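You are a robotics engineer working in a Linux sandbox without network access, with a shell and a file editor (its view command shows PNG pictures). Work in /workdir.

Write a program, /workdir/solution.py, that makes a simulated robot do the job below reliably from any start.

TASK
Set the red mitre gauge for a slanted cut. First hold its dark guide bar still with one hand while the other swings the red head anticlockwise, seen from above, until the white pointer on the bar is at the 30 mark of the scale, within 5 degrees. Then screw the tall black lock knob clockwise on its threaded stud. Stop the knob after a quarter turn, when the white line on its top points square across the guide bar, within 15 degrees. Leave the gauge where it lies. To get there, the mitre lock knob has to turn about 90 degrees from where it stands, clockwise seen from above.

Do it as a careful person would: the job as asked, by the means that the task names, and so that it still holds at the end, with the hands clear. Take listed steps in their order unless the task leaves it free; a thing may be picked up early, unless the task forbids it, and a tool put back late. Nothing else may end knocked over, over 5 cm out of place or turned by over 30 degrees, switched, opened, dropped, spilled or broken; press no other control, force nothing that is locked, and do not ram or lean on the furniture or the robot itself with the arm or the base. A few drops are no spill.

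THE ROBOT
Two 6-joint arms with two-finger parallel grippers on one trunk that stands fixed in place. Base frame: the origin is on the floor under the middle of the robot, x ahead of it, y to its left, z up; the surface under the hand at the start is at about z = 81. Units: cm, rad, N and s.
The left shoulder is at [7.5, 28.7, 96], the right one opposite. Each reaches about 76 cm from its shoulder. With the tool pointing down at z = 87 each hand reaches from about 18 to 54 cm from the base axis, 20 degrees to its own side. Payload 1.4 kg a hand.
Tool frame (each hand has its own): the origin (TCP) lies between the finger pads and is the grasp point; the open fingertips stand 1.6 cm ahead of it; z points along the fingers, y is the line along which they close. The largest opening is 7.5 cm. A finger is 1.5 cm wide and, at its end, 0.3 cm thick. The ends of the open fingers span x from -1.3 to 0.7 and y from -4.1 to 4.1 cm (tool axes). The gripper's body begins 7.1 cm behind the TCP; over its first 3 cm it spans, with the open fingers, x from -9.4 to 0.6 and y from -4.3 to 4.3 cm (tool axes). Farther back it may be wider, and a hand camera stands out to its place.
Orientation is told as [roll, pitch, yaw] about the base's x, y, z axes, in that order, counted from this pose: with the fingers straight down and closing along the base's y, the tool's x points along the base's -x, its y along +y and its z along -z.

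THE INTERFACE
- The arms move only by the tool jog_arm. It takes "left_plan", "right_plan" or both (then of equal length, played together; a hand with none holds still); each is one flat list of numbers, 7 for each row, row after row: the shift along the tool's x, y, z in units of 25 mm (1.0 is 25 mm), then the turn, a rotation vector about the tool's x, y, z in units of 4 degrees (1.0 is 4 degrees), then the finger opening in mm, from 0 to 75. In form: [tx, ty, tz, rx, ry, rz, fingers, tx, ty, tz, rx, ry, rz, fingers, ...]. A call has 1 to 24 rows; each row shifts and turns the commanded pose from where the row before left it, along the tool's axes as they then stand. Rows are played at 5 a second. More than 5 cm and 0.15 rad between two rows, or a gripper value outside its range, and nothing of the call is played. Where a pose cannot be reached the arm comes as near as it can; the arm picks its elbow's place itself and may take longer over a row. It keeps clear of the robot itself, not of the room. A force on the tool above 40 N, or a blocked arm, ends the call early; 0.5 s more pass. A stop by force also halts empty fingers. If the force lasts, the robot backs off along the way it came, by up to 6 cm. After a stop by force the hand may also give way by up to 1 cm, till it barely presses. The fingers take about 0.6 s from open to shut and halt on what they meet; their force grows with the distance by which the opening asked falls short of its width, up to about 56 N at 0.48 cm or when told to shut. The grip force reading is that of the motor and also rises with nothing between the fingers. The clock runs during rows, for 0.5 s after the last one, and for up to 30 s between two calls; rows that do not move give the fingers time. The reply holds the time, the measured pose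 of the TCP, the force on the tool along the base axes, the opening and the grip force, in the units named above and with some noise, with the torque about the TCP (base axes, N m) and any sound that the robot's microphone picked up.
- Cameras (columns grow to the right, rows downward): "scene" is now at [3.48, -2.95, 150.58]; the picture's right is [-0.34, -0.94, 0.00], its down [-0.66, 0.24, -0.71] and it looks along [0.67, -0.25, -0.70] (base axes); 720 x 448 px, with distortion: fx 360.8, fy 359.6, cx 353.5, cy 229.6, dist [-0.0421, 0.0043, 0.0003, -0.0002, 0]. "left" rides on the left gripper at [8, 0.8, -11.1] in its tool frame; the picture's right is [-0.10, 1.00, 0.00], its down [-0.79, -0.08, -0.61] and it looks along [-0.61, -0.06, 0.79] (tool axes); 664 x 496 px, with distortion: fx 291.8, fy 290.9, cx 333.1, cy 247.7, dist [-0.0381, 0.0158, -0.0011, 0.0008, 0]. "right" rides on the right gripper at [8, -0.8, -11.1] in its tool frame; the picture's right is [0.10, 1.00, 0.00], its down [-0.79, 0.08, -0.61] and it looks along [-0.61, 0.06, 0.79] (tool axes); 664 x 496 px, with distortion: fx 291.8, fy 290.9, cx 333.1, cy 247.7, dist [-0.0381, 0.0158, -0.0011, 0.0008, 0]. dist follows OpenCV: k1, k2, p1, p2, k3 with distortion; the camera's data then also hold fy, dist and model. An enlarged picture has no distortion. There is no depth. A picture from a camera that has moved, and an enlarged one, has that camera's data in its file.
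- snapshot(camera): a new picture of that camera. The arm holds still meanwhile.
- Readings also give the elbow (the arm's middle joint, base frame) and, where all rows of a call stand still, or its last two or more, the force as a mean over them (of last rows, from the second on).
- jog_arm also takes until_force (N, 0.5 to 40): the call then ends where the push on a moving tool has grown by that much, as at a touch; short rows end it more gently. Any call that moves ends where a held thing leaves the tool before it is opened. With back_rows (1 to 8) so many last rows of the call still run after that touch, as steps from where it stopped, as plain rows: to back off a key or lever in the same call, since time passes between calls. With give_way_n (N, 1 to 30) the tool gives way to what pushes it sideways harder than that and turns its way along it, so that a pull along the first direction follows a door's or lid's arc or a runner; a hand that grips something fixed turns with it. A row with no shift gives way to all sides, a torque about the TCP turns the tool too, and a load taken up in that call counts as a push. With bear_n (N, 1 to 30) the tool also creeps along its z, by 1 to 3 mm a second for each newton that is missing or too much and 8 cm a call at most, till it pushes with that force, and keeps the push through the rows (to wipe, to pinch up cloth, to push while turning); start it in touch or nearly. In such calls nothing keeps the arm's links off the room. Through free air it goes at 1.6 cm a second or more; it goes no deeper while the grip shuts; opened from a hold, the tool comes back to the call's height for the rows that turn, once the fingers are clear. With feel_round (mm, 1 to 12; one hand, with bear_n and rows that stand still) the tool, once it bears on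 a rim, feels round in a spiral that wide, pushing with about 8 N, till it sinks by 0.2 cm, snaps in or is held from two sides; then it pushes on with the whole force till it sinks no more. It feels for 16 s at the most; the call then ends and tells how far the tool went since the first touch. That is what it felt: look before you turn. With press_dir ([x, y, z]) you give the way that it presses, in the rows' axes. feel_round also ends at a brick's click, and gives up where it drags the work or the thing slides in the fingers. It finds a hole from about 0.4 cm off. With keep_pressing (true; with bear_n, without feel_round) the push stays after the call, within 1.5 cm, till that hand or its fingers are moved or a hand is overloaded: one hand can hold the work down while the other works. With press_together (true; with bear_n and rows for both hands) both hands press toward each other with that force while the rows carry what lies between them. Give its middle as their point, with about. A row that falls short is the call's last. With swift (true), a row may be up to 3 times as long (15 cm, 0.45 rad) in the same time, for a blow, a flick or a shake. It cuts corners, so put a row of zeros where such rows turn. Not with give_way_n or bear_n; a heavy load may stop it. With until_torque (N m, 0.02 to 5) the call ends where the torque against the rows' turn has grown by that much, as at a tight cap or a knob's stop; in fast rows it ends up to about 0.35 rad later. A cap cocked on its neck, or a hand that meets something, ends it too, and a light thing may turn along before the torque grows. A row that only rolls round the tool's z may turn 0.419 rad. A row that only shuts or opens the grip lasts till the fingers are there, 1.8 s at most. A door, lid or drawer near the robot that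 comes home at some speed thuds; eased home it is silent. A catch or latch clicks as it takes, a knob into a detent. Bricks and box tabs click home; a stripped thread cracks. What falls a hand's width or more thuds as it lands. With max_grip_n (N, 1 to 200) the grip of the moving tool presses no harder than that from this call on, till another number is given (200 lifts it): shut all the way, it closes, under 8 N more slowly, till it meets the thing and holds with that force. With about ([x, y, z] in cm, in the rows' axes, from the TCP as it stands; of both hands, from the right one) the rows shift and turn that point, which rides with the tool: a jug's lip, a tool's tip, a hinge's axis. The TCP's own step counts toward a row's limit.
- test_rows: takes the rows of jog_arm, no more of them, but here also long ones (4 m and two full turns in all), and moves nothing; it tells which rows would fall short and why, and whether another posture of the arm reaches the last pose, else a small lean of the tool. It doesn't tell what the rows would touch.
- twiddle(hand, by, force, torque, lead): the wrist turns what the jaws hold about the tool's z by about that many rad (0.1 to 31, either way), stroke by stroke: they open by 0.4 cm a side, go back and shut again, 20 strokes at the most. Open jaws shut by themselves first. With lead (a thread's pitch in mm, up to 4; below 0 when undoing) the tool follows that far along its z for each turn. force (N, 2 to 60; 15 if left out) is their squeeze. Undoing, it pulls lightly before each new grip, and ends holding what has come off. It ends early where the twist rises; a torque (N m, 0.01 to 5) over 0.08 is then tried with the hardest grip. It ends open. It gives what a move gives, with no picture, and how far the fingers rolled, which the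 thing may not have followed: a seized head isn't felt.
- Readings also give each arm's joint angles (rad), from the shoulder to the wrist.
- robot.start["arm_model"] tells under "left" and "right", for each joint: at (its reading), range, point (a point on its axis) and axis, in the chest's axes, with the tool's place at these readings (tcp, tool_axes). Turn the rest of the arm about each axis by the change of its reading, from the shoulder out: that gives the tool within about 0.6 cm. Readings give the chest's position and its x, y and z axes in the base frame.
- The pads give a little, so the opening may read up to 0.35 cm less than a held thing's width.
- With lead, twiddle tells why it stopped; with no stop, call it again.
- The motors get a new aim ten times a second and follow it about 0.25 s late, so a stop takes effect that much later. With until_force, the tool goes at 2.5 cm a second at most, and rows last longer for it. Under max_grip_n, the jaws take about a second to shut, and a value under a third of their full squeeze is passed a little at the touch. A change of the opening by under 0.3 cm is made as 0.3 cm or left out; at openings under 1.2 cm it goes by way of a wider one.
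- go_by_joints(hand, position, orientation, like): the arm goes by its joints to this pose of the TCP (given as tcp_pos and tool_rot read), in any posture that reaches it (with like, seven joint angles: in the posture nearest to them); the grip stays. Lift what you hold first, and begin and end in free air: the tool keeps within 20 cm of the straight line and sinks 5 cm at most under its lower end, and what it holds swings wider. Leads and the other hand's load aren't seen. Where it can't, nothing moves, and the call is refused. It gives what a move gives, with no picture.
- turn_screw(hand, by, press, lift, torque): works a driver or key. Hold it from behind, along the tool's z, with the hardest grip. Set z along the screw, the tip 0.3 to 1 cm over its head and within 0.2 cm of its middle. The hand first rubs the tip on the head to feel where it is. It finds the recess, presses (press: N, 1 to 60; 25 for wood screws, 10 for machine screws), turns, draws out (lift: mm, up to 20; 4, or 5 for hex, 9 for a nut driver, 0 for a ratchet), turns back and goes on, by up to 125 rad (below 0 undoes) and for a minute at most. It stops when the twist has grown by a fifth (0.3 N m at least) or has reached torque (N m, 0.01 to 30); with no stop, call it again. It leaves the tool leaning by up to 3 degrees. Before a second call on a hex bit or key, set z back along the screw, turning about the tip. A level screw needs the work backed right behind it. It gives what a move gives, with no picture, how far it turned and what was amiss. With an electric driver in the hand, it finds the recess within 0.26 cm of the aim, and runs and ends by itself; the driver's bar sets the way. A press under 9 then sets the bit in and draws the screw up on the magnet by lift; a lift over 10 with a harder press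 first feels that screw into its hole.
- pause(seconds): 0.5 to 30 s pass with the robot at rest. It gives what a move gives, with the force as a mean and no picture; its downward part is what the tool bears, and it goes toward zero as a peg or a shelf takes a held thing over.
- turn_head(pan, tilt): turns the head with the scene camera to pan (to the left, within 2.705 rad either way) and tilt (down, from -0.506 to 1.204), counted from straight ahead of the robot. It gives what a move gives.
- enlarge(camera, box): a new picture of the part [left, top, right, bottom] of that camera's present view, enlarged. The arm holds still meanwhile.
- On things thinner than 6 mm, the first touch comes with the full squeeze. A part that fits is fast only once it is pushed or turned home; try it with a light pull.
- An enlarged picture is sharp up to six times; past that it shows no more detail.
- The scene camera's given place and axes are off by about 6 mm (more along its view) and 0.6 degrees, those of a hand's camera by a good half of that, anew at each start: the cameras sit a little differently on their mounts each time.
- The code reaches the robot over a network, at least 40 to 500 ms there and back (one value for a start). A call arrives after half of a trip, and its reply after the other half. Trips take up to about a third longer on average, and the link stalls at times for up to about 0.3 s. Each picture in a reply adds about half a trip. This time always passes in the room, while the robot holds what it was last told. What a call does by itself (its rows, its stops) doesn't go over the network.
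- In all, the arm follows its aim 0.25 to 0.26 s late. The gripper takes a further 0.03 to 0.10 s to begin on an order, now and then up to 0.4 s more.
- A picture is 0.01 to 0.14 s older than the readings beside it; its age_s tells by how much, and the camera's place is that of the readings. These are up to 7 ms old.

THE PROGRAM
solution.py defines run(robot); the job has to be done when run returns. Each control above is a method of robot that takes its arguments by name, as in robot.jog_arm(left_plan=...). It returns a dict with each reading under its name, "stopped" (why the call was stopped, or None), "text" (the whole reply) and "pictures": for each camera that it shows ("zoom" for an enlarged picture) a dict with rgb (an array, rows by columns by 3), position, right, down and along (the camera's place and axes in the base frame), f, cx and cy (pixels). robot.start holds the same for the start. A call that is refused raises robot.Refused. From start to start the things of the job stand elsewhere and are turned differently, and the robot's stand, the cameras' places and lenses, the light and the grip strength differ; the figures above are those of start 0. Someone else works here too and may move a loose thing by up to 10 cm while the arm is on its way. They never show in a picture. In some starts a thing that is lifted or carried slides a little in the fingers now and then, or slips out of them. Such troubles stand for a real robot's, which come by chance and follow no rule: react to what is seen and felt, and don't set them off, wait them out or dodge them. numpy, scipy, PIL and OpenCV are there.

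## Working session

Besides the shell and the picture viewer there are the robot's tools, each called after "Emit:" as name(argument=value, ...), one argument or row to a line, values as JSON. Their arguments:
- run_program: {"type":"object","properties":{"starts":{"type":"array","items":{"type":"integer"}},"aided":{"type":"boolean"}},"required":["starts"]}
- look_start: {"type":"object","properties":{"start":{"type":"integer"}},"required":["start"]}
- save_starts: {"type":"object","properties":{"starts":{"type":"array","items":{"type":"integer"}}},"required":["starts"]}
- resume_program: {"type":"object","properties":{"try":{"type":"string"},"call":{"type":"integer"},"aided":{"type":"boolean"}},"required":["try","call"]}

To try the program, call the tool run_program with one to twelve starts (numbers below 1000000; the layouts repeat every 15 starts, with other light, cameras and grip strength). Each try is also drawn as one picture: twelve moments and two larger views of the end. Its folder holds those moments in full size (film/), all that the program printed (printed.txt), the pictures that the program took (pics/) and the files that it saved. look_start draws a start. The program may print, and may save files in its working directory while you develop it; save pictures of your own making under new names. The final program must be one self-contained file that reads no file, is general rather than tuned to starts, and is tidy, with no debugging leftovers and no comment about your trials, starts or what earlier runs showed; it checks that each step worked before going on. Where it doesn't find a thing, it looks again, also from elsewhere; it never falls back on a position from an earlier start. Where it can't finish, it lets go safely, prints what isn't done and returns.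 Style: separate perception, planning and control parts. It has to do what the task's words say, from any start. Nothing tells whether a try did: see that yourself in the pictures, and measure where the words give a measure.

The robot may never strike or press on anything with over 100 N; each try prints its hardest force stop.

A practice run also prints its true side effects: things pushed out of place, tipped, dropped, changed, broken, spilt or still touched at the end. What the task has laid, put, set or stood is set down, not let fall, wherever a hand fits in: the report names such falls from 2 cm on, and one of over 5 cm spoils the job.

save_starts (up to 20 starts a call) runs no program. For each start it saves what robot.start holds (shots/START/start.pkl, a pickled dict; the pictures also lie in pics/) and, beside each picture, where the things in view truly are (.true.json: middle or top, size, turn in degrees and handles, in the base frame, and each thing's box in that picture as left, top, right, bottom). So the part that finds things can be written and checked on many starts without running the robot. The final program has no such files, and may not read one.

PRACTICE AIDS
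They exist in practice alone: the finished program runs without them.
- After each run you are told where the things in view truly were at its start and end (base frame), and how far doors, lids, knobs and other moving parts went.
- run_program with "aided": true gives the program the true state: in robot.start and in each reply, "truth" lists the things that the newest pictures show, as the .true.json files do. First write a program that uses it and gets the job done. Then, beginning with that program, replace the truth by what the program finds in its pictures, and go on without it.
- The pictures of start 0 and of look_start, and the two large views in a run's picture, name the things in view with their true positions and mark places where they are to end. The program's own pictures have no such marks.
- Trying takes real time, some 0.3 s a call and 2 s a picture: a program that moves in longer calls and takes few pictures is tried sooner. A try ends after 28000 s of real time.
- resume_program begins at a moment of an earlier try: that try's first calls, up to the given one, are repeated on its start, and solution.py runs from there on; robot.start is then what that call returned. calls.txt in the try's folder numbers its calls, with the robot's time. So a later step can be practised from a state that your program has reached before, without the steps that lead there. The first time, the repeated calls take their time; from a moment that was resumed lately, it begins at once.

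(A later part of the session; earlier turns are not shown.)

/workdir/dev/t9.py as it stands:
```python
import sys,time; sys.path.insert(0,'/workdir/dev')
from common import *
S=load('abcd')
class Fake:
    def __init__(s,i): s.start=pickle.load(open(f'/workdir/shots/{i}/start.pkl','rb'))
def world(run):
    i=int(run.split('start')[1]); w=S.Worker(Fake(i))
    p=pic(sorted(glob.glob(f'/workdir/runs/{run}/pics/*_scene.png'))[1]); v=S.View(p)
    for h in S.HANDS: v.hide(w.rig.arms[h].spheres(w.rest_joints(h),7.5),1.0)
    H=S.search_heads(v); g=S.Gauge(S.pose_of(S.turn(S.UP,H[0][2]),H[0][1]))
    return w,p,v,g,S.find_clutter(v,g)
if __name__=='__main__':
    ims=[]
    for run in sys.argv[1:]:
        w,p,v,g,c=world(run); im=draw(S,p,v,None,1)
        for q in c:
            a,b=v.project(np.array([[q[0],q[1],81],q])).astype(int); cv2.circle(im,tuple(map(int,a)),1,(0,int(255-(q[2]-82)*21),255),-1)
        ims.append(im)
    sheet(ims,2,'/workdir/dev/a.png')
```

```bash
cd /workdir && ps aux | grep t11 | head; timeout 200 python3 dev/t11.py real 7
```

```text
agent     5884  0.0  0.0   7696  3236 ?        S    00:26   0:00 timeout 570 python3 dev/t11.py rand 5 14
agent     5920  0.0  0.0   4320  2640 ?        S    00:31   0:00 grep t11
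    head [30.  0.] r at[10.6  0.2  1.9] yaw-0 p-0.15 l-0.20 sl0.20 c1.09 | l at[-2.  -7.7  4.8] yaw140 p0.60 l0.00 sl0.60 c2.05 room 2.5
    knob [30. 45.] l at[14.6 -0.   1.6] yaw180 p0.45 l0.00 sl0.00 c0.20 | r at[-0.2  0.5  8.4] yaw-67 p0.75 l-0.10 sl0.10 c0.82 room 5.6
    knob [30. 90.] l at[14.6 -0.   1.6] yaw180 p0.45 l0.00 sl0.00 c0.20 | r at[-0.5  0.3  8.4] yaw-22 p0.75 l-0.10 sl0.10 c0.82 room 5.6
7 [47.8  0.8] 148.0 ['head:1(3.1)', 'knob:2(1.0)'] 29s
```

Emit:
run_program(
  starts=[132,133,134,135,136,137,138,139,140,141,142,144],
  aided=false,
)

```text
start 132: the program ran to its end; ended at 271 s after 134 calls; force stops 0; side effects: none; picture: runs/020_start132/film.png
truly, at the start (base frame, cm): mitre gauge middle [48.0, -11.9, 81.4], turned -135.0 degrees; mitre head middle [49.8, -10.1, 83.4], turned to 0.0 degrees (shut 0.0, open 45.0); mitre lock knob middle [52.6, -7.3, 87.0], turned to 0.0 degrees (shut 0.0, open 120.0); mitre fence middle [47.5, -12.4, 84.4], slid to 0.0 (shut 0.0, open 5.0); right fence knob middle [47.7, -7.1, 84.8], turned to 120.0 degrees (shut 0.0, open 120.0); left fence knob middle [52.8, -12.2, 84.8], turned to 120.0 degrees (shut 0.0, open 120.0); sharpener crank middle [50.9, -40.0, 89.7], turned to 0.0 degrees (shut 0.0, open 360.0); shavings drawer middle [57.0, -39.5, 82.8], slid to 0.0 (shut 0.0, open 4.0); pencil middle [30.0, 40.0, 81.4], turned -90.0 degrees
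truly, at the end (base frame, cm): mitre gauge middle [48.0, -11.9, 81.4], turned -136.0 degrees; mitre head middle [49.1, -9.7, 83.4], turned to 30.2 degrees (shut 0.0, open 45.0); mitre lock knob middle [52.7, -7.3, 87.0], turned to 92.1 degrees (shut 0.0, open 120.0); pencil middle [30.0, 40.0, 81.4], turned -90.0 degrees; sharpener crank middle [50.9, -40.0, 89.7], turned to 0.0 degrees (shut 0.0, open 360.0); shavings drawer middle [57.0, -39.5, 82.8], slid to 0.0 (shut 0.0, open 4.0); short pine board middle [40.0, -70.0, 81.9], turned -88.0 degrees; blue tape hook middle [51.4, 64.9, 82.8], slid to -0.0 (shut 0.0, open 4.0); blue tape lock middle [54.9, 64.0, 82.8], slid to 0.0 (shut 0.0, open 0.7); mitre fence middle [48.3, -12.8, 84.4], slid to 0.0 (shut 0.0, open 5.0); blue tape measure middle [54.5, 67.7, 83.0], turned -80.0 degrees; small white panel middle [63.5, 34.0, 83.4], turned -92.0 degrees; large white panel middle [63.0, 35.0, 81.8], turned -89.0 degrees; right fence knob middle [45.8, -8.2, 84.8], turned to 120.0 degrees (shut 0.0, open 120.0); steel rod middle [64.0, -53.2, 81.5], turned -5.0 degrees; left fence knob middle [52.8, -10.1, 84.8], turned to 120.0 degrees (shut 0.0, open 120.0)
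truly, parts that move: mitre head turns from 0 (shut) to 45 (open) degrees: 0 at the start, 0 to 30.2 on the way, 30.2 at the end; mitre lock knob turns from 0 (shut) to 120 (open) degrees: 0 at the start, 0 to 92.1 on the way, 92.1 at the end; mitre fence slides from 0 (shut) to 50 (open) mm: 0 at the start, 0 to 0 on the way, 0 at the end; right fence knob turns from 0 (shut) to 120 (open) degrees: 120 at the start, 120 to 120 on the way, 120 at the end; left fence knob turns from 0 (shut) to 120 (open) degrees: 120 at the start, 120 to 120 on the way, 120 at the end; sharpener crank turns from 0 (shut) to 360 (open) degrees: 0 at the start, 0 to 0 on the way, 0 at the end; shavings drawer slides from 0 (shut) to 40 (open) mm: 0 at the start, 0 to 0 on the way, 0 at the end; blue tape hook slides from 0 (shut) to 40 (open) mm: -0 at the start, -0 to -0 on the way, -0 at the end
Done: the head is at 30.1 degrees; its mark is 30.
Done: the knob is at 92.3 degrees; its mark is 90.

start 133: the program ran to its end; ended at 235 s after 102 calls; force stops 0; side effects: none; picture: runs/020_start133/film.png
truly, at the start (base frame, cm): mitre gauge middle [36.4, -12.2, 81.4], turned 130.0 degrees; mitre head middle [38.0, -14.2, 83.4], turned to 0.0 degrees (shut 0.0, open 45.0); mitre lock knob middle [40.5, -17.2, 87.0], turned to 0.0 degrees (shut 0.0, open 120.0); left fence knob middle [35.6, -17.0, 84.8], turned to 120.0 degrees (shut 0.0, open 120.0); mitre fence middle [35.9, -11.7, 84.4], slid to 0.0 (shut 0.0, open 5.0); right fence knob middle [41.1, -12.4, 84.8], turned to 120.0 degrees (shut 0.0, open 120.0); sharpener crank middle [50.9, -40.0, 89.7], turned to 0.0 degrees (shut 0.0, open 360.0); shavings drawer middle [57.0, -39.5, 82.8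], slid to 0.0 (shut 0.0, open 4.0); pencil middle [30.0, 40.0, 81.4], turned -90.0 degrees
truly, at the end (base frame, cm): mitre gauge middle [36.1, -12.5, 81.4], turned 129.0 degrees; mitre head middle [38.2, -13.8, 83.4], turned to 30.4 degrees (shut 0.0, open 45.0); mitre lock knob middle [40.2, -17.5, 87.0], turned to 92.1 degrees (shut 0.0, open 120.0); pencil middle [30.0, 40.0, 81.4], turned -90.0 degrees; sharpener crank middle [50.9, -40.0, 89.7], turned to 0.0 degrees (shut 0.0, open 360.0); left fence knob middle [37.5, -17.4, 84.8], turned to 120.0 degrees (shut 0.0, open 120.0); shavings drawer middle [57.0, -39.5, 82.8], slid to 0.0 (shut 0.0, open 4.0); short pine board middle [40.0, -70.0, 81.9], turned -88.0 degrees; mitre fence middle [35.1, -12.6, 84.4], slid to 0.0 (shut 0.0, open 5.0); blue tape hook middle [51.4, 64.9, 82.8], slid to -0.0 (shut 0.0, open 4.0); right fence knob middle [40.0, -10.6, 84.8], turned to 120.0 degrees (shut 0.0, open 120.0); blue tape lock middle [54.9, 64.0, 82.8], slid to 0.0 (shut 0.0, open 0.7); small white panel middle [63.5, 34.0, 83.4], turned -92.0 degrees; blue tape measure middle [54.5, 67.7, 83.0], turned -80.0 degrees; large white panel middle [63.0, 35.0, 81.8], turned -89.0 degrees; steel rod middle [64.0, -53.2, 81.5], turned -5.0 degrees
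truly, parts that move: mitre head turns from 0 (shut) to 45 (open) degrees: 0 at the start, -0.1 to 30.4 on the way, 30.4 at the end; mitre lock knob turns from 0 (shut) to 120 (open) degrees: 0 at the start, 0 to 92.1 on the way, 92.1 at the end; left fence knob turns from 0 (shut) to 120 (open) degrees: 120 at the start, 120 to 120 on the way, 120 at the end; mitre fence slides from 0 (shut) to 50 (open) mm: 0 at the start, 0 to 0 on the way, 0 at the end; right fence knob turns from 0 (shut) to 120 (open) degrees: 120 at the start, 120 to 120 on the way, 120 at the end; sharpener crank turns from 0 (shut) to 360 (open) degrees: 0 at the start, 0 to 0 on the way, 0 at the end; shavings drawer slides from 0 (shut) to 40 (open) mm: 0 at the start, 0 to 0 on the way, 0 at the end; blue tape hook slides from 0 (shut) to 40 (open) mm: -0 at the start, -0 to -0 on the way, -0 at the end
Done: the head is at 30.7 degrees; its mark is 30.
Done: the knob is at 91.8 degrees; its mark is 90.

start 134: the program ran to its end; ended at 283 s after 139 calls; force stops 0; side effects: none; picture: runs/020_start134/film.png
truly, at the start (base frame, cm): mitre gauge middle [57.7, -18.2, 81.4], turned -86.0 degrees; mitre head middle [57.5, -15.6, 83.4], turned to 0.0 degrees (shut 0.0, open 45.0); mitre lock knob middle [57.2, -11.7, 87.0], turned to 0.0 degrees (shut 0.0, open 120.0); right fence knob middle [53.9, -15.3, 84.8], turned to 120.0 degrees (shut 0.0, open 120.0); mitre fence middle [57.7, -18.9, 84.4], slid to 0.0 (shut 0.0, open 5.0); left fence knob middle [61.1, -14.8, 84.8], turned to 120.0 degrees (shut 0.0, open 120.0); pencil middle [35.0, 30.0, 81.4], turned -90.0 degrees; sharpener crank middle [55.9, -50.0, 89.7], turned to 0.0 degrees (shut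 0.0, open 360.0); shavings drawer middle [62.0, -49.5, 82.8], slid to 0.0 (shut 0.0, open 4.0)
truly, at the end (base frame, cm): mitre gauge middle [58.1, -18.1, 81.4], turned -88.0 degrees; mitre head middle [57.2, -15.8, 83.4], turned to 30.0 degrees (shut 0.0, open 45.0); mitre lock knob middle [57.9, -11.6, 87.0], turned to 91.8 degrees (shut 0.0, open 120.0); pencil middle [35.0, 30.0, 81.4], turned -90.0 degrees; sharpener crank middle [55.9, -50.0, 89.7], turned to 0.0 degrees (shut 0.0, open 360.0); blue tape hook middle [56.4, 54.9, 82.8], slid to -0.0 (shut 0.0, open 4.0); shavings drawer middle [62.0, -49.5, 82.8], slid to 0.0 (shut 0.0, open 4.0); blue tape lock middle [59.9, 54.0, 82.8], slid to 0.0 (shut 0.0, open 0.7); right fence knob middle [53.9, -17.2, 84.8], turned to 120.0 degrees (shut 0.0, open 120.0); blue tape measure middle [59.5, 57.7, 83.0], turned -80.0 degrees; mitre fence middle [59.0, -18.5, 84.4], slid to -0.0 (shut 0.0, open 5.0)
truly, parts that move: mitre head turns from 0 (shut) to 45 (open) degrees: 0 at the start, 0 to 30.2 on the way, 30 at the end; mitre lock knob turns from 0 (shut) to 120 (open) degrees: 0 at the start, 0 to 91.8 on the way, 91.8 at the end; right fence knob turns from 0 (shut) to 120 (open) degrees: 120 at the start, 120 to 120 on the way, 120 at the end; mitre fence slides from 0 (shut) to 50 (open) mm: 0 at the start, 0 to 0 on the way, -0 at the end; left fence knob turns from 0 (shut) to 120 (open) degrees: 120 at the start, 120 to 120 on the way, 120 at the end; sharpener crank turns from 0 (shut) to 360 (open) degrees: 0 at the start, 0 to 0 on the way, 0 at the end; shavings drawer slides from 0 (shut) to 40 (open) mm: 0 at the start, 0 to 0 on the way, 0 at the end; blue tape hook slides from 0 (shut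) to 40 (open) mm: -0 at the start, -0 to -0 on the way, -0 at the end
Done: the head is at 30.1 degrees; its mark is 30.
Done: the knob is at 91.4 degrees; its mark is 90.

start 135: the program ran to its end; ended at 709 s after 300 calls; force stops 0; side effects: none; picture: runs/020_start135/film.png
truly, at the start (base frame, cm): mitre gauge middle [56.6, -0.1, 81.4], turned 176.0 degrees; mitre head middle [59.2, -0.3, 83.4], turned to 0.0 degrees (shut 0.0, open 45.0); mitre lock knob middle [63.1, -0.6, 87.0], turned to 0.0 degrees (shut 0.0, open 120.0); sharpener crank middle [50.9, -30.0, 89.7], turned to 0.0 degrees (shut 0.0, open 360.0); mitre fence middle [55.9, -0.1, 84.4], slid to 0.0 (shut 0.0, open 5.0); shavings drawer middle [57.0, -29.5, 82.8], slid to 0.0 (shut 0.0, open 4.0); right fence knob middle [60.0, 3.2, 84.8], turned to 120.0 degrees (shut 0.0, open 120.0); left fence knob middle [59.5, -3.9, 84.8], turned to 120.0 degrees (shut 0.0, open 120.0)
truly, at the end (base frame, cm): mitre gauge middle [56.9, 0.1, 81.4], turned 176.0 degrees; mitre head middle [59.3, 0.8, 83.4], turned to 31.2 degrees (shut 0.0, open 45.0); mitre lock knob middle [63.4, -0.4, 87.0], turned to 82.8 degrees (shut 0.0, open 120.0); pencil middle [30.0, 50.0, 81.4], turned -90.0 degrees; sharpener crank middle [50.9, -30.0, 89.7], turned to 0.0 degrees (shut 0.0, open 360.0); short pine board middle [40.0, -60.0, 81.9], turned -88.0 degrees; shavings drawer middle [57.0, -29.5, 82.8], slid to 0.0 (shut 0.0, open 4.0); small white panel middle [63.5, 44.0, 83.4], turned -92.0 degrees; large white panel middle [63.0, 45.0, 81.8], turned -89.0 degrees; steel rod middle [64.0, -43.2, 81.5], turned -5.0 degrees; steel flat bar middle [64.0, -49.0, 81.3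], turned 2.0 degrees; sanding block middle [62.0, -63.0, 82.5], turned -70.0 degrees
truly, parts that move: mitre head turns from 0 (shut) to 45 (open) degrees: 0 at the start, 0 to 31.2 on the way, 31.2 at the end; mitre lock knob turns from 0 (shut) to 120 (open) degrees: 0 at the start, 0 to 82.8 on the way, 82.8 at the end; sharpener crank turns from 0 (shut) to 360 (open) degrees: 0 at the start, 0 to 0 on the way, 0 at the end; mitre fence slides from 0 (shut) to 50 (open) mm: 0 at the start, 0 to 0 on the way, -0 at the end; shavings drawer slides from 0 (shut) to 40 (open) mm: 0 at the start, 0 to 0 on the way, 0 at the end; right fence knob turns from 0 (shut) to 120 (open) degrees: 120 at the start, 120 to 120 on the way, 120 at the end; left fence knob turns from 0 (shut) to 120 (open) degrees: 120 at the start, 120 to 120 on the way, 120 at the end; blue tape hook slides from 0 (shut) to 40 (open) mm: -0 at the start, -0 to -0 on the way, -0 at the end
Starting the step again: the left arm cannot reach its place.
Done: the head is at 30.8 degrees; its mark is 30.
Done: the knob is at 84.4 degrees; its mark is 90.

start 136: the program ran to its end; ended at 281 s after 144 calls; force stops 0; side effects: none; picture: runs/020_start136/film.png
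truly, at the start (base frame, cm): mitre gauge middle [41.1, 2.7, 81.4], turned 134.0 degrees; mitre head middle [42.9, 0.9, 83.4], turned to 0.0 degrees (shut 0.0, open 45.0); mitre lock knob middle [45.6, -2.0, 87.0], turned to 0.0 degrees (shut 0.0, open 120.0); mitre fence middle [40.6, 3.2, 84.4], slid to 0.0 (shut 0.0, open 5.0); left fence knob middle [40.7, -2.1, 84.8], turned to 120.0 degrees (shut 0.0, open 120.0); right fence knob middle [45.9, 3.0, 84.8], turned to 120.0 degrees (shut 0.0, open 120.0); sharpener crank middle [50.9, -30.0, 89.7], turned to 0.0 degrees (shut 0.0, open 360.0); shavings drawer middle [57.0, -29.5, 82.8], slid to 0.0 (shut 0.0, open 4.0)
truly, at the end (base frame, cm): mitre gauge middle [40.8, 2.3, 81.4], turned 135.0 degrees; mitre head middle [43.0, 1.1, 83.4], turned to 29.3 degrees (shut 0.0, open 45.0); mitre lock knob middle [45.3, -2.3, 87.0], turned to 90.0 degrees (shut 0.0, open 120.0); pencil middle [30.0, 50.0, 81.4], turned -90.0 degrees; sharpener crank middle [50.9, -30.0, 89.7], turned to 0.0 degrees (shut 0.0, open 360.0); short pine board middle [40.0, -60.0, 81.9], turned -88.0 degrees; shavings drawer middle [57.0, -29.5, 82.8], slid to 0.0 (shut 0.0, open 4.0); small white panel middle [63.5, 44.0, 83.4], turned -92.0 degrees; large white panel middle [63.0, 45.0, 81.8], turned -89.0 degrees; steel rod middle [64.0, -43.2, 81.5], turned -5.0 degrees; steel flat bar middle [64.0, -49.0, 81.3], turned 2.0 degrees; sanding block middle [62.0, -63.0, 82.5], turned -70.0 degrees
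truly, parts that move: mitre head turns from 0 (shut) to 45 (open) degrees: 0 at the start, -0.2 to 29.3 on the way, 29.3 at the end; mitre lock knob turns from 0 (shut) to 120 (open) degrees: 0 at the start, 0 to 90 on the way, 90 at the end; mitre fence slides from 0 (shut) to 50 (open) mm: 0 at the start, 0 to 0 on the way, -0 at the end; left fence knob turns from 0 (shut) to 120 (open) degrees: 120 at the start, 120 to 120 on the way, 120 at the end; right fence knob turns from 0 (shut) to 120 (open) degrees: 120 at the start, 120 to 120 on the way, 120 at the end; sharpener crank turns from 0 (shut) to 360 (open) degrees: 0 at the start, 0 to 0 on the way, 0 at the end; shavings drawer slides from 0 (shut) to 40 (open) mm: 0 at the start, 0 to 0 on the way, 0 at the end; blue tape hook slides from 0 (shut) to 40 (open) mm: -0 at the start, -0 to -0 on the way, -0 at the end
Done: the head is at 29.2 degrees; its mark is 30.
Done: the knob is at 90.6 degrees; its mark is 90.

start 137: the program ran to its end; ended at 218 s after 95 calls; force stops 0; side effects: none; picture: runs/020_start137/film.png
truly, at the start (base frame, cm): mitre gauge middle [40.8, 4.8, 81.4], turned 125.0 degrees; mitre head middle [42.3, 2.7, 83.4], turned to 0.0 degrees (shut 0.0, open 45.0); mitre lock knob middle [44.5, -0.5, 87.0], turned to 0.0 degrees (shut 0.0, open 120.0); mitre fence middle [40.4, 5.4, 84.4], slid to 0.0 (shut 0.0, open 5.0); left fence knob middle [39.7, 0.2, 84.8], turned to 120.0 degrees (shut 0.0, open 120.0); right fence knob middle [45.6, 4.3, 84.8], turned to 120.0 degrees (shut 0.0, open 120.0); sharpener crank middle [50.9, -30.0, 89.7], turned to 0.0 degrees (shut 0.0, open 360.0); shavings drawer middle [57.0, -29.5, 82.8], slid to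 0.0 (shut 0.0, open 4.0); pencil middle [30.0, 50.0, 81.4], turned -90.0 degrees
truly, at the end (base frame, cm): mitre gauge middle [40.6, 4.6, 81.4], turned 124.0 degrees; mitre head middle [42.6, 3.1, 83.4], turned to 29.2 degrees (shut 0.0, open 45.0); mitre lock knob middle [44.3, -0.7, 87.0], turned to 91.3 degrees (shut 0.0, open 120.0); pencil middle [30.0, 50.0, 81.4], turned -90.0 degrees; sharpener crank middle [50.9, -30.0, 89.7], turned to 0.0 degrees (shut 0.0, open 360.0); short pine board middle [40.0, -60.0, 81.9], turned -88.0 degrees; shavings drawer middle [57.0, -29.5, 82.8], slid to 0.0 (shut 0.0, open 4.0); small white panel middle [63.5, 44.0, 83.4], turned -92.0 degrees; large white panel middle [63.0, 45.0, 81.8], turned -89.0 degrees; steel rod middle [64.0, -43.2, 81.5], turned -5.0 degrees; steel flat bar middle [64.0, -49.0, 81.3], turned 2.0 degrees; mitre fence middle [39.7, 4.6, 84.4], slid to 0.0 (shut 0.0, open 5.0)
truly, parts that move: mitre head turns from 0 (shut) to 45 (open) degrees: 0 at the start, 0 to 29.3 on the way, 29.2 at the end; mitre lock knob turns from 0 (shut) to 120 (open) degrees: 0 at the start, 0 to 91.3 on the way, 91.3 at the end; mitre fence slides from 0 (shut) to 50 (open) mm: 0 at the start, 0 to 0 on the way, 0 at the end; left fence knob turns from 0 (shut) to 120 (open) degrees: 120 at the start, 120 to 120 on the way, 120 at the end; right fence knob turns from 0 (shut) to 120 (open) degrees: 120 at the start, 120 to 120 on the way, 120 at the end; sharpener crank turns from 0 (shut) to 360 (open) degrees: 0 at the start, 0 to 0 on the way, 0 at the end; shavings drawer slides from 0 (shut) to 40 (open) mm: 0 at the start, 0 to 0 on the way, 0 at the end; blue tape hook slides from 0 (shut) to 40 (open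) mm: -0 at the start, -0 to -0 on the way, -0 at the end
Done: the head is at 29.5 degrees; its mark is 30.
Done: the knob is at 90.8 degrees; its mark is 90.

start 138: the program ran to its end; ended at 231 s after 97 calls; force stops 0; side effects: none; picture: runs/020_start138/film.png
truly, at the start (base frame, cm): mitre gauge middle [37.0, -12.1, 81.4], turned -76.0 degrees; mitre head middle [36.4, -9.6, 83.4], turned to 0.0 degrees (shut 0.0, open 45.0); mitre lock knob middle [35.4, -5.8, 87.0], turned to 0.0 degrees (shut 0.0, open 120.0); mitre fence middle [37.2, -12.8, 84.4], slid to 0.0 (shut 0.0, open 5.0); right fence knob middle [32.8, -9.9, 84.8], turned to 120.0 degrees (shut 0.0, open 120.0); left fence knob middle [39.8, -8.1, 84.8], turned to 120.0 degrees (shut 0.0, open 120.0); sharpener crank middle [50.9, -35.0, 89.7], turned to 0.0 degrees (shut 0.0, open 360.0); shavings drawer middle [57.0, -34.5, 82.8], slid to 0.0 (shut 0.0, open 4.0); steel rod middle [64.0, -48.2, 81.5], turned -5.0 degrees; pencil middle [30.0, 45.0, 81.4], turned -90.0 degrees
truly, at the end (base frame, cm): mitre gauge middle [37.3, -12.0, 81.4], turned -75.0 degrees; mitre head middle [35.9, -9.9, 83.4], turned to 29.7 degrees (shut 0.0, open 45.0); mitre lock knob middle [35.6, -5.7, 87.0], turned to 92.5 degrees (shut 0.0, open 120.0); pencil middle [30.0, 45.0, 81.4], turned -90.0 degrees; sharpener crank middle [50.9, -35.0, 89.7], turned to 0.0 degrees (shut 0.0, open 360.0); short pine board middle [40.0, -65.0, 81.9], turned -88.0 degrees; right fence knob middle [32.9, -12.1, 84.8], turned to 120.0 degrees (shut 0.0, open 120.0); shavings drawer middle [57.0, -34.5, 82.8], slid to 0.0 (shut 0.0, open 4.0); mitre fence middle [38.2, -12.3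, 84.4], slid to 0.0 (shut 0.0, open 5.0); blue tape hook middle [51.4, 69.9, 82.8], slid to -0.0 (shut 0.0, open 4.0); left fence knob middle [38.0, -7.0, 84.8], turned to 120.0 degrees (shut 0.0, open 120.0); small white panel middle [63.5, 39.0, 83.4], turned -92.0 degrees; large white panel middle [63.0, 40.0, 81.8], turned -89.0 degrees; blue tape lock middle [54.9, 69.0, 82.8], slid to 0.0 (shut 0.0, open 0.7); steel rod middle [64.0, -48.2, 81.5], turned -5.0 degrees; steel flat bar middle [64.0, -54.0, 81.3], turned 2.0 degrees
truly, parts that move: mitre head turns from 0 (shut) to 45 (open) degrees: 0 at the start, -0.3 to 30 on the way, 29.7 at the end; mitre lock knob turns from 0 (shut) to 120 (open) degrees: 0 at the start, 0 to 92.5 on the way, 92.5 at the end; mitre fence slides from 0 (shut) to 50 (open) mm: 0 at the start, 0 to 0 on the way, 0 at the end; right fence knob turns from 0 (shut) to 120 (open) degrees: 120 at the start, 120 to 120 on the way, 120 at the end; left fence knob turns from 0 (shut) to 120 (open) degrees: 120 at the start, 120 to 120 on the way, 120 at the end; sharpener crank turns from 0 (shut) to 360 (open) degrees: 0 at the start, 0 to 0 on the way, 0 at the end; shavings drawer slides from 0 (shut) to 40 (open) mm: 0 at the start, 0 to 0 on the way, 0 at the end; blue tape lock slides from 0 (shut) to 7 (open) mm: 0 at the start, 0 to 0 on the way, 0 at the end
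Done: the head is at 29.5 degrees; its mark is 30.
Done: the knob is at 92.7 degrees; its mark is 90.

start 139: the program ran to its end; ended at 300 s after 136 calls; force stops 0; side effects: none; picture: runs/020_start139/film.png
truly, at the start (base frame, cm): mitre gauge middle [37.8, -21.3, 81.4], turned -148.0 degrees; mitre head middle [39.9, -20.0, 83.4], turned to 0.0 degrees (shut 0.0, open 45.0); mitre lock knob middle [43.3, -17.9, 87.0], turned to 0.0 degrees (shut 0.0, open 120.0); pencil middle [30.0, 30.0, 81.4], turned -90.0 degrees; mitre fence middle [37.1, -21.7, 84.4], slid to 0.0 (shut 0.0, open 5.0); left fence knob middle [42.3, -22.7, 84.8], turned to 120.0 degrees (shut 0.0, open 120.0); right fence knob middle [38.5, -16.6, 84.8], turned to 120.0 degrees (shut 0.0, open 120.0); shavings drawer middle [57.0, -49.5, 82.8], slid to 0.0 (shut 0.0, open 4.0); blue tape hook middle [51.4, 54.9, 82.8], slid to -0.0 (shut 0.0, open 4.0); small white panel middle [63.5, 24.0, 83.4], turned -92.0 degrees; large white panel middle [63.0, 25.0, 81.8], turned -89.0 degrees; blue tape lock middle [54.9, 54.1, 82.8], slid to 0.0 (shut 0.0, open 0.7); blue tape measure middle [54.5, 57.7, 83.0], turned -80.0 degrees
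truly, at the end (base frame, cm): mitre gauge middle [38.1, -21.7, 81.4], turned -148.0 degrees; mitre head middle [39.7, -19.8, 83.4], turned to 29.5 degrees (shut 0.0, open 45.0); mitre lock knob middle [43.7, -18.3, 87.0], turned to 92.1 degrees (shut 0.0, open 120.0); pencil middle [30.0, 30.0, 81.4], turned -90.0 degrees; sharpener crank middle [50.9, -50.0, 89.7], turned to 0.0 degrees (shut 0.0, open 360.0); mitre fence middle [38.2, -22.7, 84.4], slid to -0.0 (shut 0.0, open 5.0); left fence knob middle [43.2, -21.1, 84.8], turned to 120.0 degrees (shut 0.0, open 120.0); right fence knob middle [36.9, -17.6, 84.8], turned to 120.0 degrees (shut 0.0, open 120.0); blue tape hook middle [51.4, 54.9, 82.8], slid to -0.0 (shut 0.0, open 4.0); blue tape lock middle [54.9, 54.1, 82.8], slid to 0.0 (shut 0.0, open 0.7); blue tape measure middle [54.5, 57.7, 83.0], turned -80.0 degrees; shavings drawer middle [57.0, -49.5, 82.8], slid to 0.0 (shut 0.0, open 4.0); short pine board middle [40.0, -80.0, 81.9], turned -88.0 degrees
truly, parts that move: mitre head turns from 0 (shut) to 45 (open) degrees: 0 at the start, 0 to 29.9 on the way, 29.5 at the end; mitre lock knob turns from 0 (shut) to 120 (open) degrees: 0 at the start, 0 to 92.1 on the way, 92.1 at the end; mitre fence slides from 0 (shut) to 50 (open) mm: 0 at the start, 0 to 0 on the way, -0 at the end; left fence knob turns from 0 (shut) to 120 (open) degrees: 120 at the start, 120 to 120 on the way, 120 at the end; right fence knob turns from 0 (shut) to 120 (open) degrees: 120 at the start, 120 to 120 on the way, 120 at the end; shavings drawer slides from 0 (shut) to 40 (open) mm: 0 at the start, 0 to 0 on the way, 0 at the end; blue tape hook slides from 0 (shut) to 40 (open) mm: -0 at the start, -0 to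 -0 on the way, -0 at the end; blue tape lock slides from 0 (shut) to 7 (open) mm: 0 at the start, 0 to 0 on the way, 0 at the end
Done: the head is at 29.5 degrees; its mark is 30.
Done: the knob is at 92.0 degrees; its mark is 90.

start 140: the program ran to its end; ended at 202 s after 94 calls; force stops 0; side effects: none; picture: runs/020_start140/film.png
truly, at the start (base frame, cm): mitre gauge middle [58.4, -6.2, 81.4], turned -127.0 degrees; mitre head middle [59.9, -4.2, 83.4], turned to 0.0 degrees (shut 0.0, open 45.0); mitre lock knob middle [62.3, -1.0, 87.0], turned to 0.0 degrees (shut 0.0, open 120.0); sharpener crank middle [50.9, -40.0, 89.7], turned to 0.0 degrees (shut 0.0, open 360.0); right fence knob middle [57.4, -1.5, 84.8], turned to 120.0 degrees (shut 0.0, open 120.0); mitre fence middle [58.0, -6.8, 84.4], slid to 0.0 (shut 0.0, open 5.0); pencil middle [30.0, 40.0, 81.4], turned -90.0 degrees; shavings drawer middle [57.0, -39.5, 82.8], slid to 0.0 (shut 0.0, open 4.0); left fence knob middle [63.2, -5.9, 84.8], turned to 120.0 degrees (shut 0.0, open 120.0)
truly, at the end (base frame, cm): mitre gauge middle [58.4, -6.1, 81.4], turned -127.0 degrees; mitre head middle [59.1, -3.8, 83.4], turned to 29.8 degrees (shut 0.0, open 45.0); mitre lock knob middle [62.2, -0.9, 87.0], turned to 45.8 degrees (shut 0.0, open 120.0); pencil middle [30.0, 40.0, 81.4], turned -90.0 degrees; sharpener crank middle [50.9, -40.0, 89.7], turned to 0.0 degrees (shut 0.0, open 360.0); shavings drawer middle [57.0, -39.5, 82.8], slid to 0.0 (shut 0.0, open 4.0); short pine board middle [40.0, -70.0, 81.9], turned -88.0 degrees; blue tape hook middle [51.4, 64.9, 82.8], slid to -0.0 (shut 0.0, open 4.0); blue tape lock middle [54.9, 64.0,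 82.8], slid to 0.0 (shut 0.0, open 0.7); blue tape measure middle [54.5, 67.7, 83.0], turned -80.0 degrees; small white panel middle [63.5, 34.0, 83.4], turned -92.0 degrees; large white panel middle [63.0, 35.0, 81.8], turned -89.0 degrees; steel rod middle [64.0, -53.2, 81.5], turned -5.0 degrees
truly, parts that move: mitre head turns from 0 (shut) to 45 (open) degrees: 0 at the start, 0 to 29.8 on the way, 29.8 at the end; mitre lock knob turns from 0 (shut) to 120 (open) degrees: 0 at the start, 0 to 45.8 on the way, 45.8 at the end; sharpener crank turns from 0 (shut) to 360 (open) degrees: 0 at the start, 0 to 0 on the way, 0 at the end; right fence knob turns from 0 (shut) to 120 (open) degrees: 120 at the start, 120 to 120 on the way, 120 at the end; mitre fence slides from 0 (shut) to 50 (open) mm: 0 at the start, 0 to 0 on the way, 0 at the end; shavings drawer slides from 0 (shut) to 40 (open) mm: 0 at the start, 0 to 0 on the way, 0 at the end; left fence knob turns from 0 (shut) to 120 (open) degrees: 120 at the start, 120 to 120 on the way, 120 at the end; blue tape lock slides from 0 (shut) to 7 (open) mm: 0 at the start, 0 to 0 on the way, 0 at the end
Stopped: the left arm stopped: row 1 (row 1: the arm can't take that pose from this posture; short by 0.0 cm and 0.07 rad).
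Done: the head is at 29.8 degrees; its mark is 30.
Not done: the knob is at 45.1 degrees; its mark is 90.

start 141: the program ran to its end; ended at 325 s after 145 calls; force stops 0; side effects: none; picture: runs/020_start141/film.png
truly, at the start (base frame, cm): mitre gauge middle [40.4, 13.6, 81.4], turned -88.0 degrees; mitre head middle [40.4, 16.2, 83.4], turned to 0.0 degrees (shut 0.0, open 45.0); mitre lock knob middle [40.2, 20.1, 87.0], turned to 0.0 degrees (shut 0.0, open 120.0); right fence knob middle [36.7, 16.6, 84.8], turned to 120.0 degrees (shut 0.0, open 120.0); mitre fence middle [40.4, 12.9, 84.4], slid to 0.0 (shut 0.0, open 5.0); left fence knob middle [43.9, 16.8, 84.8], turned to 120.0 degrees (shut 0.0, open 120.0); pencil middle [35.0, 50.0, 81.4], turned -90.0 degrees; sharpener crank middle [55.9, -30.0, 89.7], turned to 0.0 degrees (shut 0.0, open 360.0)
truly, at the end (base frame, cm): mitre gauge middle [40.5, 13.6, 81.4], turned -95.0 degrees; mitre head middle [39.9, 16.0, 83.4], turned to 29.8 degrees (shut 0.0, open 45.0); mitre lock knob middle [41.1, 20.1, 87.0], turned to 92.1 degrees (shut 0.0, open 120.0); pencil middle [35.0, 50.0, 81.4], turned -90.0 degrees; short pine board middle [45.0, -60.0, 81.9], turned -88.0 degrees; left fence knob middle [43.0, 18.1, 84.8], turned to 120.0 degrees (shut 0.0, open 120.0); right fence knob middle [36.4, 15.1, 84.8], turned to 120.0 degrees (shut 0.0, open 120.0); sharpener crank middle [55.9, -30.0, 89.7], turned to 0.0 degrees (shut 0.0, open 360.0); mitre fence middle [41.3, 13.0, 84.4], slid to -0.0 (shut 0.0, open 5.0); shavings drawer middle [62.0, -29.5, 82.8], slid to 0.0 (shut 0.0, open 4.0); small white panel middle [68.5, 44.0, 83.4], turned -92.0 degrees
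truly, parts that move: mitre head turns from 0 (shut) to 45 (open) degrees: 0 at the start, -0.1 to 30.1 on the way, 29.8 at the end; mitre lock knob turns from 0 (shut) to 120 (open) degrees: 0 at the start, 0 to 92.1 on the way, 92.1 at the end; right fence knob turns from 0 (shut) to 120 (open) degrees: 120 at the start, 120 to 120 on the way, 120 at the end; mitre fence slides from 0 (shut) to 50 (open) mm: 0 at the start, 0 to 0 on the way, -0 at the end; left fence knob turns from 0 (shut) to 120 (open) degrees: 120 at the start, 120 to 120 on the way, 120 at the end; sharpener crank turns from 0 (shut) to 360 (open) degrees: 0 at the start, 0 to 0 on the way, 0 at the end; shavings drawer slides from 0 (shut) to 40 (open) mm: 0 at the start, 0 to 0 on the way, 0 at the end
The fence is blocked: turning the whole gauge by 9 degrees.
Done: the head is at 29.8 degrees; its mark is 30.
Done: the knob is at 92.3 degrees; its mark is 90.

start 142: the program ran to its end; ended at 356 s after 180 calls; force stops 0; side effects: none; picture: runs/020_start142/film.png
truly, at the start (base frame, cm): mitre gauge middle [46.9, 1.3, 81.4], turned 148.0 degrees; mitre head middle [49.1, 0.0, 83.4], turned to 0.0 degrees (shut 0.0, open 45.0); mitre lock knob middle [52.5, -2.1, 87.0], turned to 0.0 degrees (shut 0.0, open 120.0); mitre fence middle [46.3, 1.7, 84.4], slid to 0.0 (shut 0.0, open 5.0); left fence knob middle [47.7, -3.4, 84.8], turned to 120.0 degrees (shut 0.0, open 120.0); sharpener crank middle [50.9, -30.0, 89.7], turned to 0.0 degrees (shut 0.0, open 360.0); right fence knob middle [51.5, 2.7, 84.8], turned to 120.0 degrees (shut 0.0, open 120.0); shavings drawer middle [57.0, -29.5, 82.8], slid to 0.0 (shut 0.0, open 4.0)
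truly, at the end (base frame, cm): mitre gauge middle [47.0, 1.3, 81.4], turned 148.0 degrees; mitre head middle [49.4, 0.7, 83.4], turned to 30.1 degrees (shut 0.0, open 45.0); mitre lock knob middle [52.5, -2.1, 87.0], turned to 92.2 degrees (shut 0.0, open 120.0); pencil middle [30.0, 50.0, 81.4], turned -90.0 degrees; sharpener crank middle [50.9, -30.0, 89.7], turned to 0.0 degrees (shut 0.0, open 360.0); short pine board middle [40.0, -60.0, 81.9], turned -88.0 degrees; shavings drawer middle [57.0, -29.5, 82.8], slid to 0.0 (shut 0.0, open 4.0); small white panel middle [63.5, 44.0, 83.4], turned -92.0 degrees; large white panel middle [63.0, 45.0, 81.8], turned -89.0 degrees; steel rod middle [64.0, -43.2, 81.5], turned -5.0 degrees; steel flat bar middle [64.0, -49.0, 81.3], turned 2.0 degrees; sanding block middle [62.0, -63.0, 82.5], turned -70.0 degrees
truly, parts that move: mitre head turns from 0 (shut) to 45 (open) degrees: 0 at the start, 0 to 30.1 on the way, 30.1 at the end; mitre lock knob turns from 0 (shut) to 120 (open) degrees: 0 at the start, 0 to 92.2 on the way, 92.2 at the end; mitre fence slides from 0 (shut) to 50 (open) mm: 0 at the start, 0 to 0 on the way, -0 at the end; left fence knob turns from 0 (shut) to 120 (open) degrees: 120 at the start, 120 to 120 on the way, 120 at the end; sharpener crank turns from 0 (shut) to 360 (open) degrees: 0 at the start, 0 to 0 on the way, 0 at the end; right fence knob turns from 0 (shut) to 120 (open) degrees: 120 at the start, 120 to 120 on the way, 120 at the end; shavings drawer slides from 0 (shut) to 40 (open) mm: 0 at the start, 0 to 0 on the way, 0 at the end; blue tape hook slides from 0 (shut) to 40 (open) mm: -0 at the start, -0 to -0 on the way, -0 at the end
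Done: the head is at 30.1 degrees; its mark is 30.
Done: the knob is at 92.0 degrees; its mark is 90.

start 144: the program ran to its end; ended at 291 s after 135 calls; force stops 0; side effects: none; picture: runs/020_start144/film.png
truly, at the start (base frame, cm): mitre gauge middle [41.3, -2.2, 81.4], turned 149.0 degrees; mitre head middle [43.6, -3.5, 83.4], turned to 0.0 degrees (shut 0.0, open 45.0); mitre lock knob middle [46.9, -5.5, 87.0], turned to 0.0 degrees (shut 0.0, open 120.0); mitre fence middle [40.7, -1.8, 84.4], slid to 0.0 (shut 0.0, open 5.0); left fence knob middle [42.2, -6.9, 84.8], turned to 120.0 degrees (shut 0.0, open 120.0); right fence knob middle [45.9, -0.7, 84.8], turned to 120.0 degrees (shut 0.0, open 120.0); sharpener crank middle [55.9, -35.0, 89.7], turned to 0.0 degrees (shut 0.0, open 360.0); shavings drawer middle [62.0, -34.5, 82.8], slid to 0.0 (shut 0.0, open 4.0); pencil middle [35.0, 45.0, 81.4], turned -90.0 degrees
truly, at the end (base frame, cm): mitre gauge middle [41.3, -2.4, 81.4], turned 150.0 degrees; mitre head middle [43.7, -2.9, 83.4], turned to 30.5 degrees (shut 0.0, open 45.0); mitre lock knob middle [46.9, -5.6, 87.0], turned to 92.1 degrees (shut 0.0, open 120.0); pencil middle [35.0, 45.0, 81.4], turned -90.0 degrees; sharpener crank middle [55.9, -35.0, 89.7], turned to 0.0 degrees (shut 0.0, open 360.0); short pine board middle [45.0, -65.0, 81.9], turned -88.0 degrees; shavings drawer middle [62.0, -34.5, 82.8], slid to 0.0 (shut 0.0, open 4.0); left fence knob middle [44.3, -6.5, 84.8], turned to 120.0 degrees (shut 0.0, open 120.0); blue tape hook middle [56.4, 69.9, 82.8], slid to -0.0 (shut 0.0, open 4.0)
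truly, parts that move: mitre head turns from 0 (shut) to 45 (open) degrees: 0 at the start, -0.3 to 30.6 on the way, 30.5 at the end; mitre lock knob turns from 0 (shut) to 120 (open) degrees: 0 at the start, 0 to 92.1 on the way, 92.1 at the end; mitre fence slides from 0 (shut) to 50 (open) mm: 0 at the start, 0 to 0 on the way, 0 at the end; left fence knob turns from 0 (shut) to 120 (open) degrees: 120 at the start, 120 to 120 on the way, 120 at the end; right fence knob turns from 0 (shut) to 120 (open) degrees: 120 at the start, 120 to 120 on the way, 120 at the end; sharpener crank turns from 0 (shut) to 360 (open) degrees: 0 at the start, 0 to 0 on the way, 0 at the end; shavings drawer slides from 0 (shut) to 40 (open) mm: 0 at the start, 0 to 0 on the way, 0 at the end; blue tape hook slides from 0 (shut) to 40 (open) mm: -0 at the start, -0 to -0 on the way, -0 at the end
Done: the head is at 30.7 degrees; its mark is 30.
Done: the knob is at 91.3 degrees; its mark is 90.
```

```bash
cd /workdir && tail -n 22 runs/020_start140/log.txt | cut -c1-220; tail -n 14 runs/020_start140/calls.txt; echo; grep -n "^plan\|^survey" runs/020_start135/log.txt | cut -c1-220
```

```text
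pushed l at [ 2.86 -7.79  4.17] lag [-0.04  0.36 -0.69] [ 0.7  0.7 -0.4] F [2.6, -0.9, -0.1] T [0.04, 0.07, -0.02] gap 0.0 38.0 []
       r at [14.73 -0.1   1.78] lag [0.05 0.13 0.61] [ 0.2 -0.7  0. ] F [0.9, -0.1, 2.5] T [0.0, -0.01, -0.08] gap 1.85 58.3 []
swing 31.4 [(array([29.55,  0.43]), 249, np.float64(0.95)), (array([29.11,  0.74]), 146, np.float64(0.91)), (array([29.67,  0.84]), 174, np.float64(0.85))]
survey (array([58.42, -4.84, 81.73]), array([-126.93,   29.79]), 515, 155, np.float64(0.91)) 0.2751062144066201
plan knob [29.79 45.14] r at[14.6 -0.   1.6] yaw180 p0.45 l0.00 sl0.00 c0.20 | l at[ 0.3 -0.6  8.3] yaw112 p0.90 l0.10 sl0.90 c2.68 room 5.8
moved? (array([-0.06,  0.02,  0.08]), np.float64(-0.0), 456, np.float64(0.92))
look right [-0.41  0.12  0.41] [-0.12 -0.17 -0.31] 434 0.92 [0.08 0.09 0.08]
look right [-0.27  0.07 -0.01] [-0.06 -0.02  0.15] 297 0.93 [0.04 0.06 0.08]
look right [-0.03 -0.01  0.18] [-0.31 -0.11  0.05] 260 0.91 [0.04 0.05 0.1 ]
arrived r at [14.77 -0.1   4.07] lag [-0.13 -0.    0.45] [-0.3 -0.5  0.1] F [0.5, 0.7, 1.4] T [-0.07, 0.04, -0.06] gap 4.55 0.2 []
down 0.4 height 0.66 r at [14.63  0.01  2.31] lag [0.06 0.04 0.59] [-0.1 -0.6  0.1] F [0.2, 1.7, 2.2] T [-0.05, 0.07, -0.01] gap 4.55 0.1 []
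down 0.8 height 0.33 r at [14.63  0.01  1.98] lag [0.07 0.04 0.66] [-0.1 -0.6  0.1] F [0.1, 0.1, 1.4] T [0.0, 0.06, -0.05] gap 4.55 0.1 []
down 1.2 height 0.13 r at [14.6   0.04  1.78] lag [0.11 0.06 0.86] [-0.1 -0.8  0.1] F [2.4, 0.3, 3.5] T [-0.1, 0.05, -0.02] gap 4.55 0.0 []
down 1.6 height 0.09 r at [14.59  0.05  1.74] lag [0.13 0.06 1.22] [-0.1 -0.8  0.1] F [0.4, 0.3, 5.9] T [-0.09, 0.02, -0.04] gap 4.55 0.1 []
shut r at [14.57  0.06  1.76] lag [0.14 0.07 0.94] [-0.1 -0.9  0. ] F [-1.1, 0.5, 3.3] T [-0.19, 0.05, -0.01] gap 1.85 58.4 []
look left [-0.86 -0.41  0.35] [ 0.24 -0.59 -0.11] 394 0.83 [0.12 0.16 0.09]
look left [-0.14  0.36  0.08] [0.41 0.04 0.18] 285 0.78 [0.1  0.1  0.05]
look left [-0.19 -0.17  0.02] [ 0.13 -0.   -0.27] 241 0.74 [0.1  0.08 0.04]
arrived l at [-5.27 -0.67  8.06] lag [-0.07 -0.07  0.51] [-0.1 -0.4 -0.2] F [-10.6, 7.3, -1.4] T [-0.03, -0.08, 0.01] gap 5.44 0.0 []
shut l at [-5.03 -0.63  8.07] lag [-0.18 -0.28  0.52] [-0.8 -0.2 -0.3] F [-0.2, 1.5, 1.3] T [-0.21, 0.19, -0.11] gap 2.74 27.7 []
screwed l at [-5.58 -0.64  7.99] lag [-0.12 -0.28  0.42] [-1.6  1.1  1.7] F [-8.0, 1.7, 0.2] T [-0.31, 0.28, 0.27] gap 2.66 27.5 []
        r at [14.54  0.05  1.76] lag [0.15 0.1  0.95] [ 0.1 -1.   0.7] F [-0.2, 0.1, 2.3] T [-0.17, -0.23, 0.06] gap 1.85 57.8 []
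81 166.5 s jog_arm
82 167.5 s jog_arm
83 170.0 s jog_arm
84 171.0 s jog_arm
85 171.9 s jog_arm
86 172.9 s jog_arm
87 175.5 s jog_arm
88 180.2 s jog_arm
89 182.2 s jog_arm
90 187.9 s jog_arm
91 189.8 s jog_arm
92 191.6 s jog_arm
93 196.9 s jog_arm
94 201.5 s jog_arm

1:survey (array([58.27,  0.31, 80.02]), array([176.03,  -0.36]), 475, 96, np.float64(0.89)) 0.15149935980237483
6:plan head [14.82  0.15] r at[14.8 -0.   1.6] yaw180 p0.60 l0.00 sl0.00 c0.36 | l at[-2.  -7.5  4.8] yaw140 p0.75 l-0.20 sl0.77 c2.43 room 4.0
30:survey (array([58.25,  0.45, 80.07]), array([175.94,  14.66]), 479, 97, np.float64(0.91)) 0.21936977988239073
31:plan head [30.    0.22] r at[14.8  0.1  1.7] yaw180 p0.60 l0.10 sl0.10 c0.61 | l at[-1.7 -7.6  4.8] yaw140 p0.60 l-0.40 sl0.71 c1.71 room 3.8
54:survey (array([58.2 ,  0.45, 80.13]), array([175.9 ,  30.44]), 455, 100, np.float64(0.9)) -0.15090092873148706
55:plan knob [30.44 29.9 ] l at[14.8 -0.1  1.7] yaw180 p0.75 l-0.20 sl0.20 c2.12 | r at[0.3 0.6 8.2] yaw-112 p1.05 l-0.10 sl0.10 c1.64 room 4.6
72:survey (array([58.38,  0.47, 80.09]), array([175.87,  30.62]), 458, 98, np.float64(0.91)) 31.235546080973982
73:plan knob [30.62 50.82] r at[14.8  0.1  1.7] yaw180 p0.60 l0.10 sl0.10 c0.61 | l at[ 0.7 -0.2  8.2] yaw158 p1.05 l0.10 sl1.05 c3.64 room 3.9
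88:survey (array([58.4 ,  0.41, 80.09]), array([176.36,  30.28]), 448, 88, np.float64(0.89)) 31.338229879245016
89:plan knob [30.28 50.89] r at[14.8  0.1  1.8] yaw180 p0.60 l0.20 sl0.20 c1.36 | l at[ 0.7 -0.2  8.3] yaw158 p1.05 l0.20 sl0.20 c5.14 room 4.5
106:survey (array([58.49,  0.51, 80.02]), array([175.96,  30.57]), 447, 85, np.float64(0.89)) 48.80369872768208
107:plan knob [30.57 69.4 ] l at[14.8 -0.1  1.7] yaw180 p0.60 l-0.10 sl0.10 c0.61 | r at[-0.3  0.6  8. ] yaw-67 p1.05 l0.00 sl0.00 c1.65 room 3.7
124:survey (array([58.4 ,  0.58, 80.15]), array([175.61,  30.85]), 447, 98, np.float64(0.89)) 70.03732438847757
125:plan knob [30.85 80.02] l at[14.8 -0.1  1.6] yaw180 p0.75 l-0.10 sl0.10 c1.43 | r at[-0.3  0.6  8. ] yaw-67 p1.05 l0.00 sl1.05 c1.32 room 3.5
143:survey (array([58.53,  0.6 , 80.07]), array([175.71,  30.79]), 459, 99, np.float64(0.91)) 84.35631978832738
```

View /workdir/runs/020_start140/film.png

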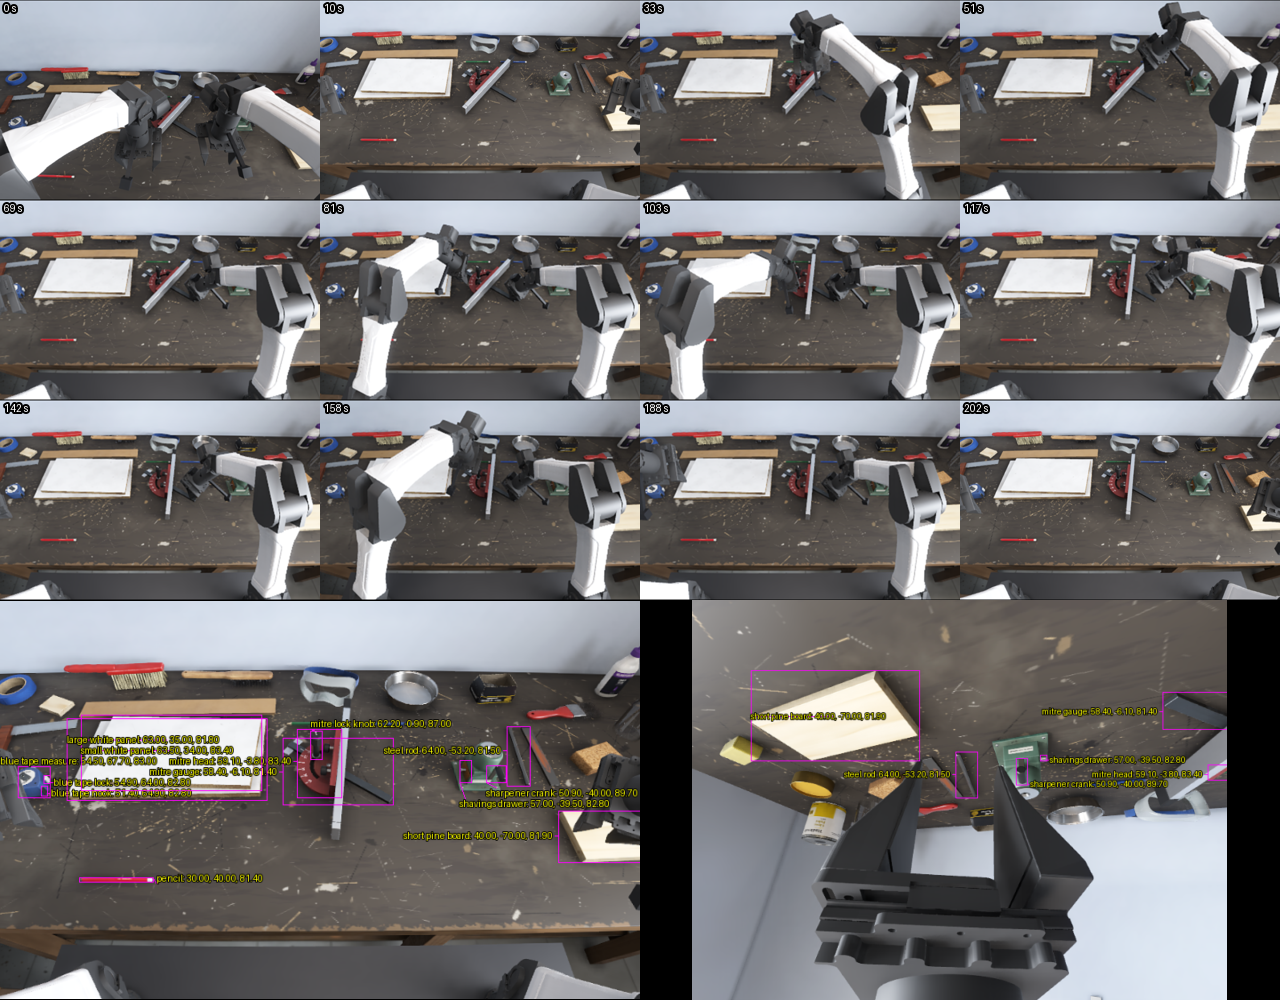

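```bash
cd /workdir && cat > solution.py <<'E'
def run(robot):
    s = robot.start
    for k, v in s.items():
        if k.startswith("left") or k in ("text", "stopped"):
            print(k, v)
    if "arm_model" in s:
        print(s["arm_model"]["left"]["range"])
E
```

```text
(no output)
```

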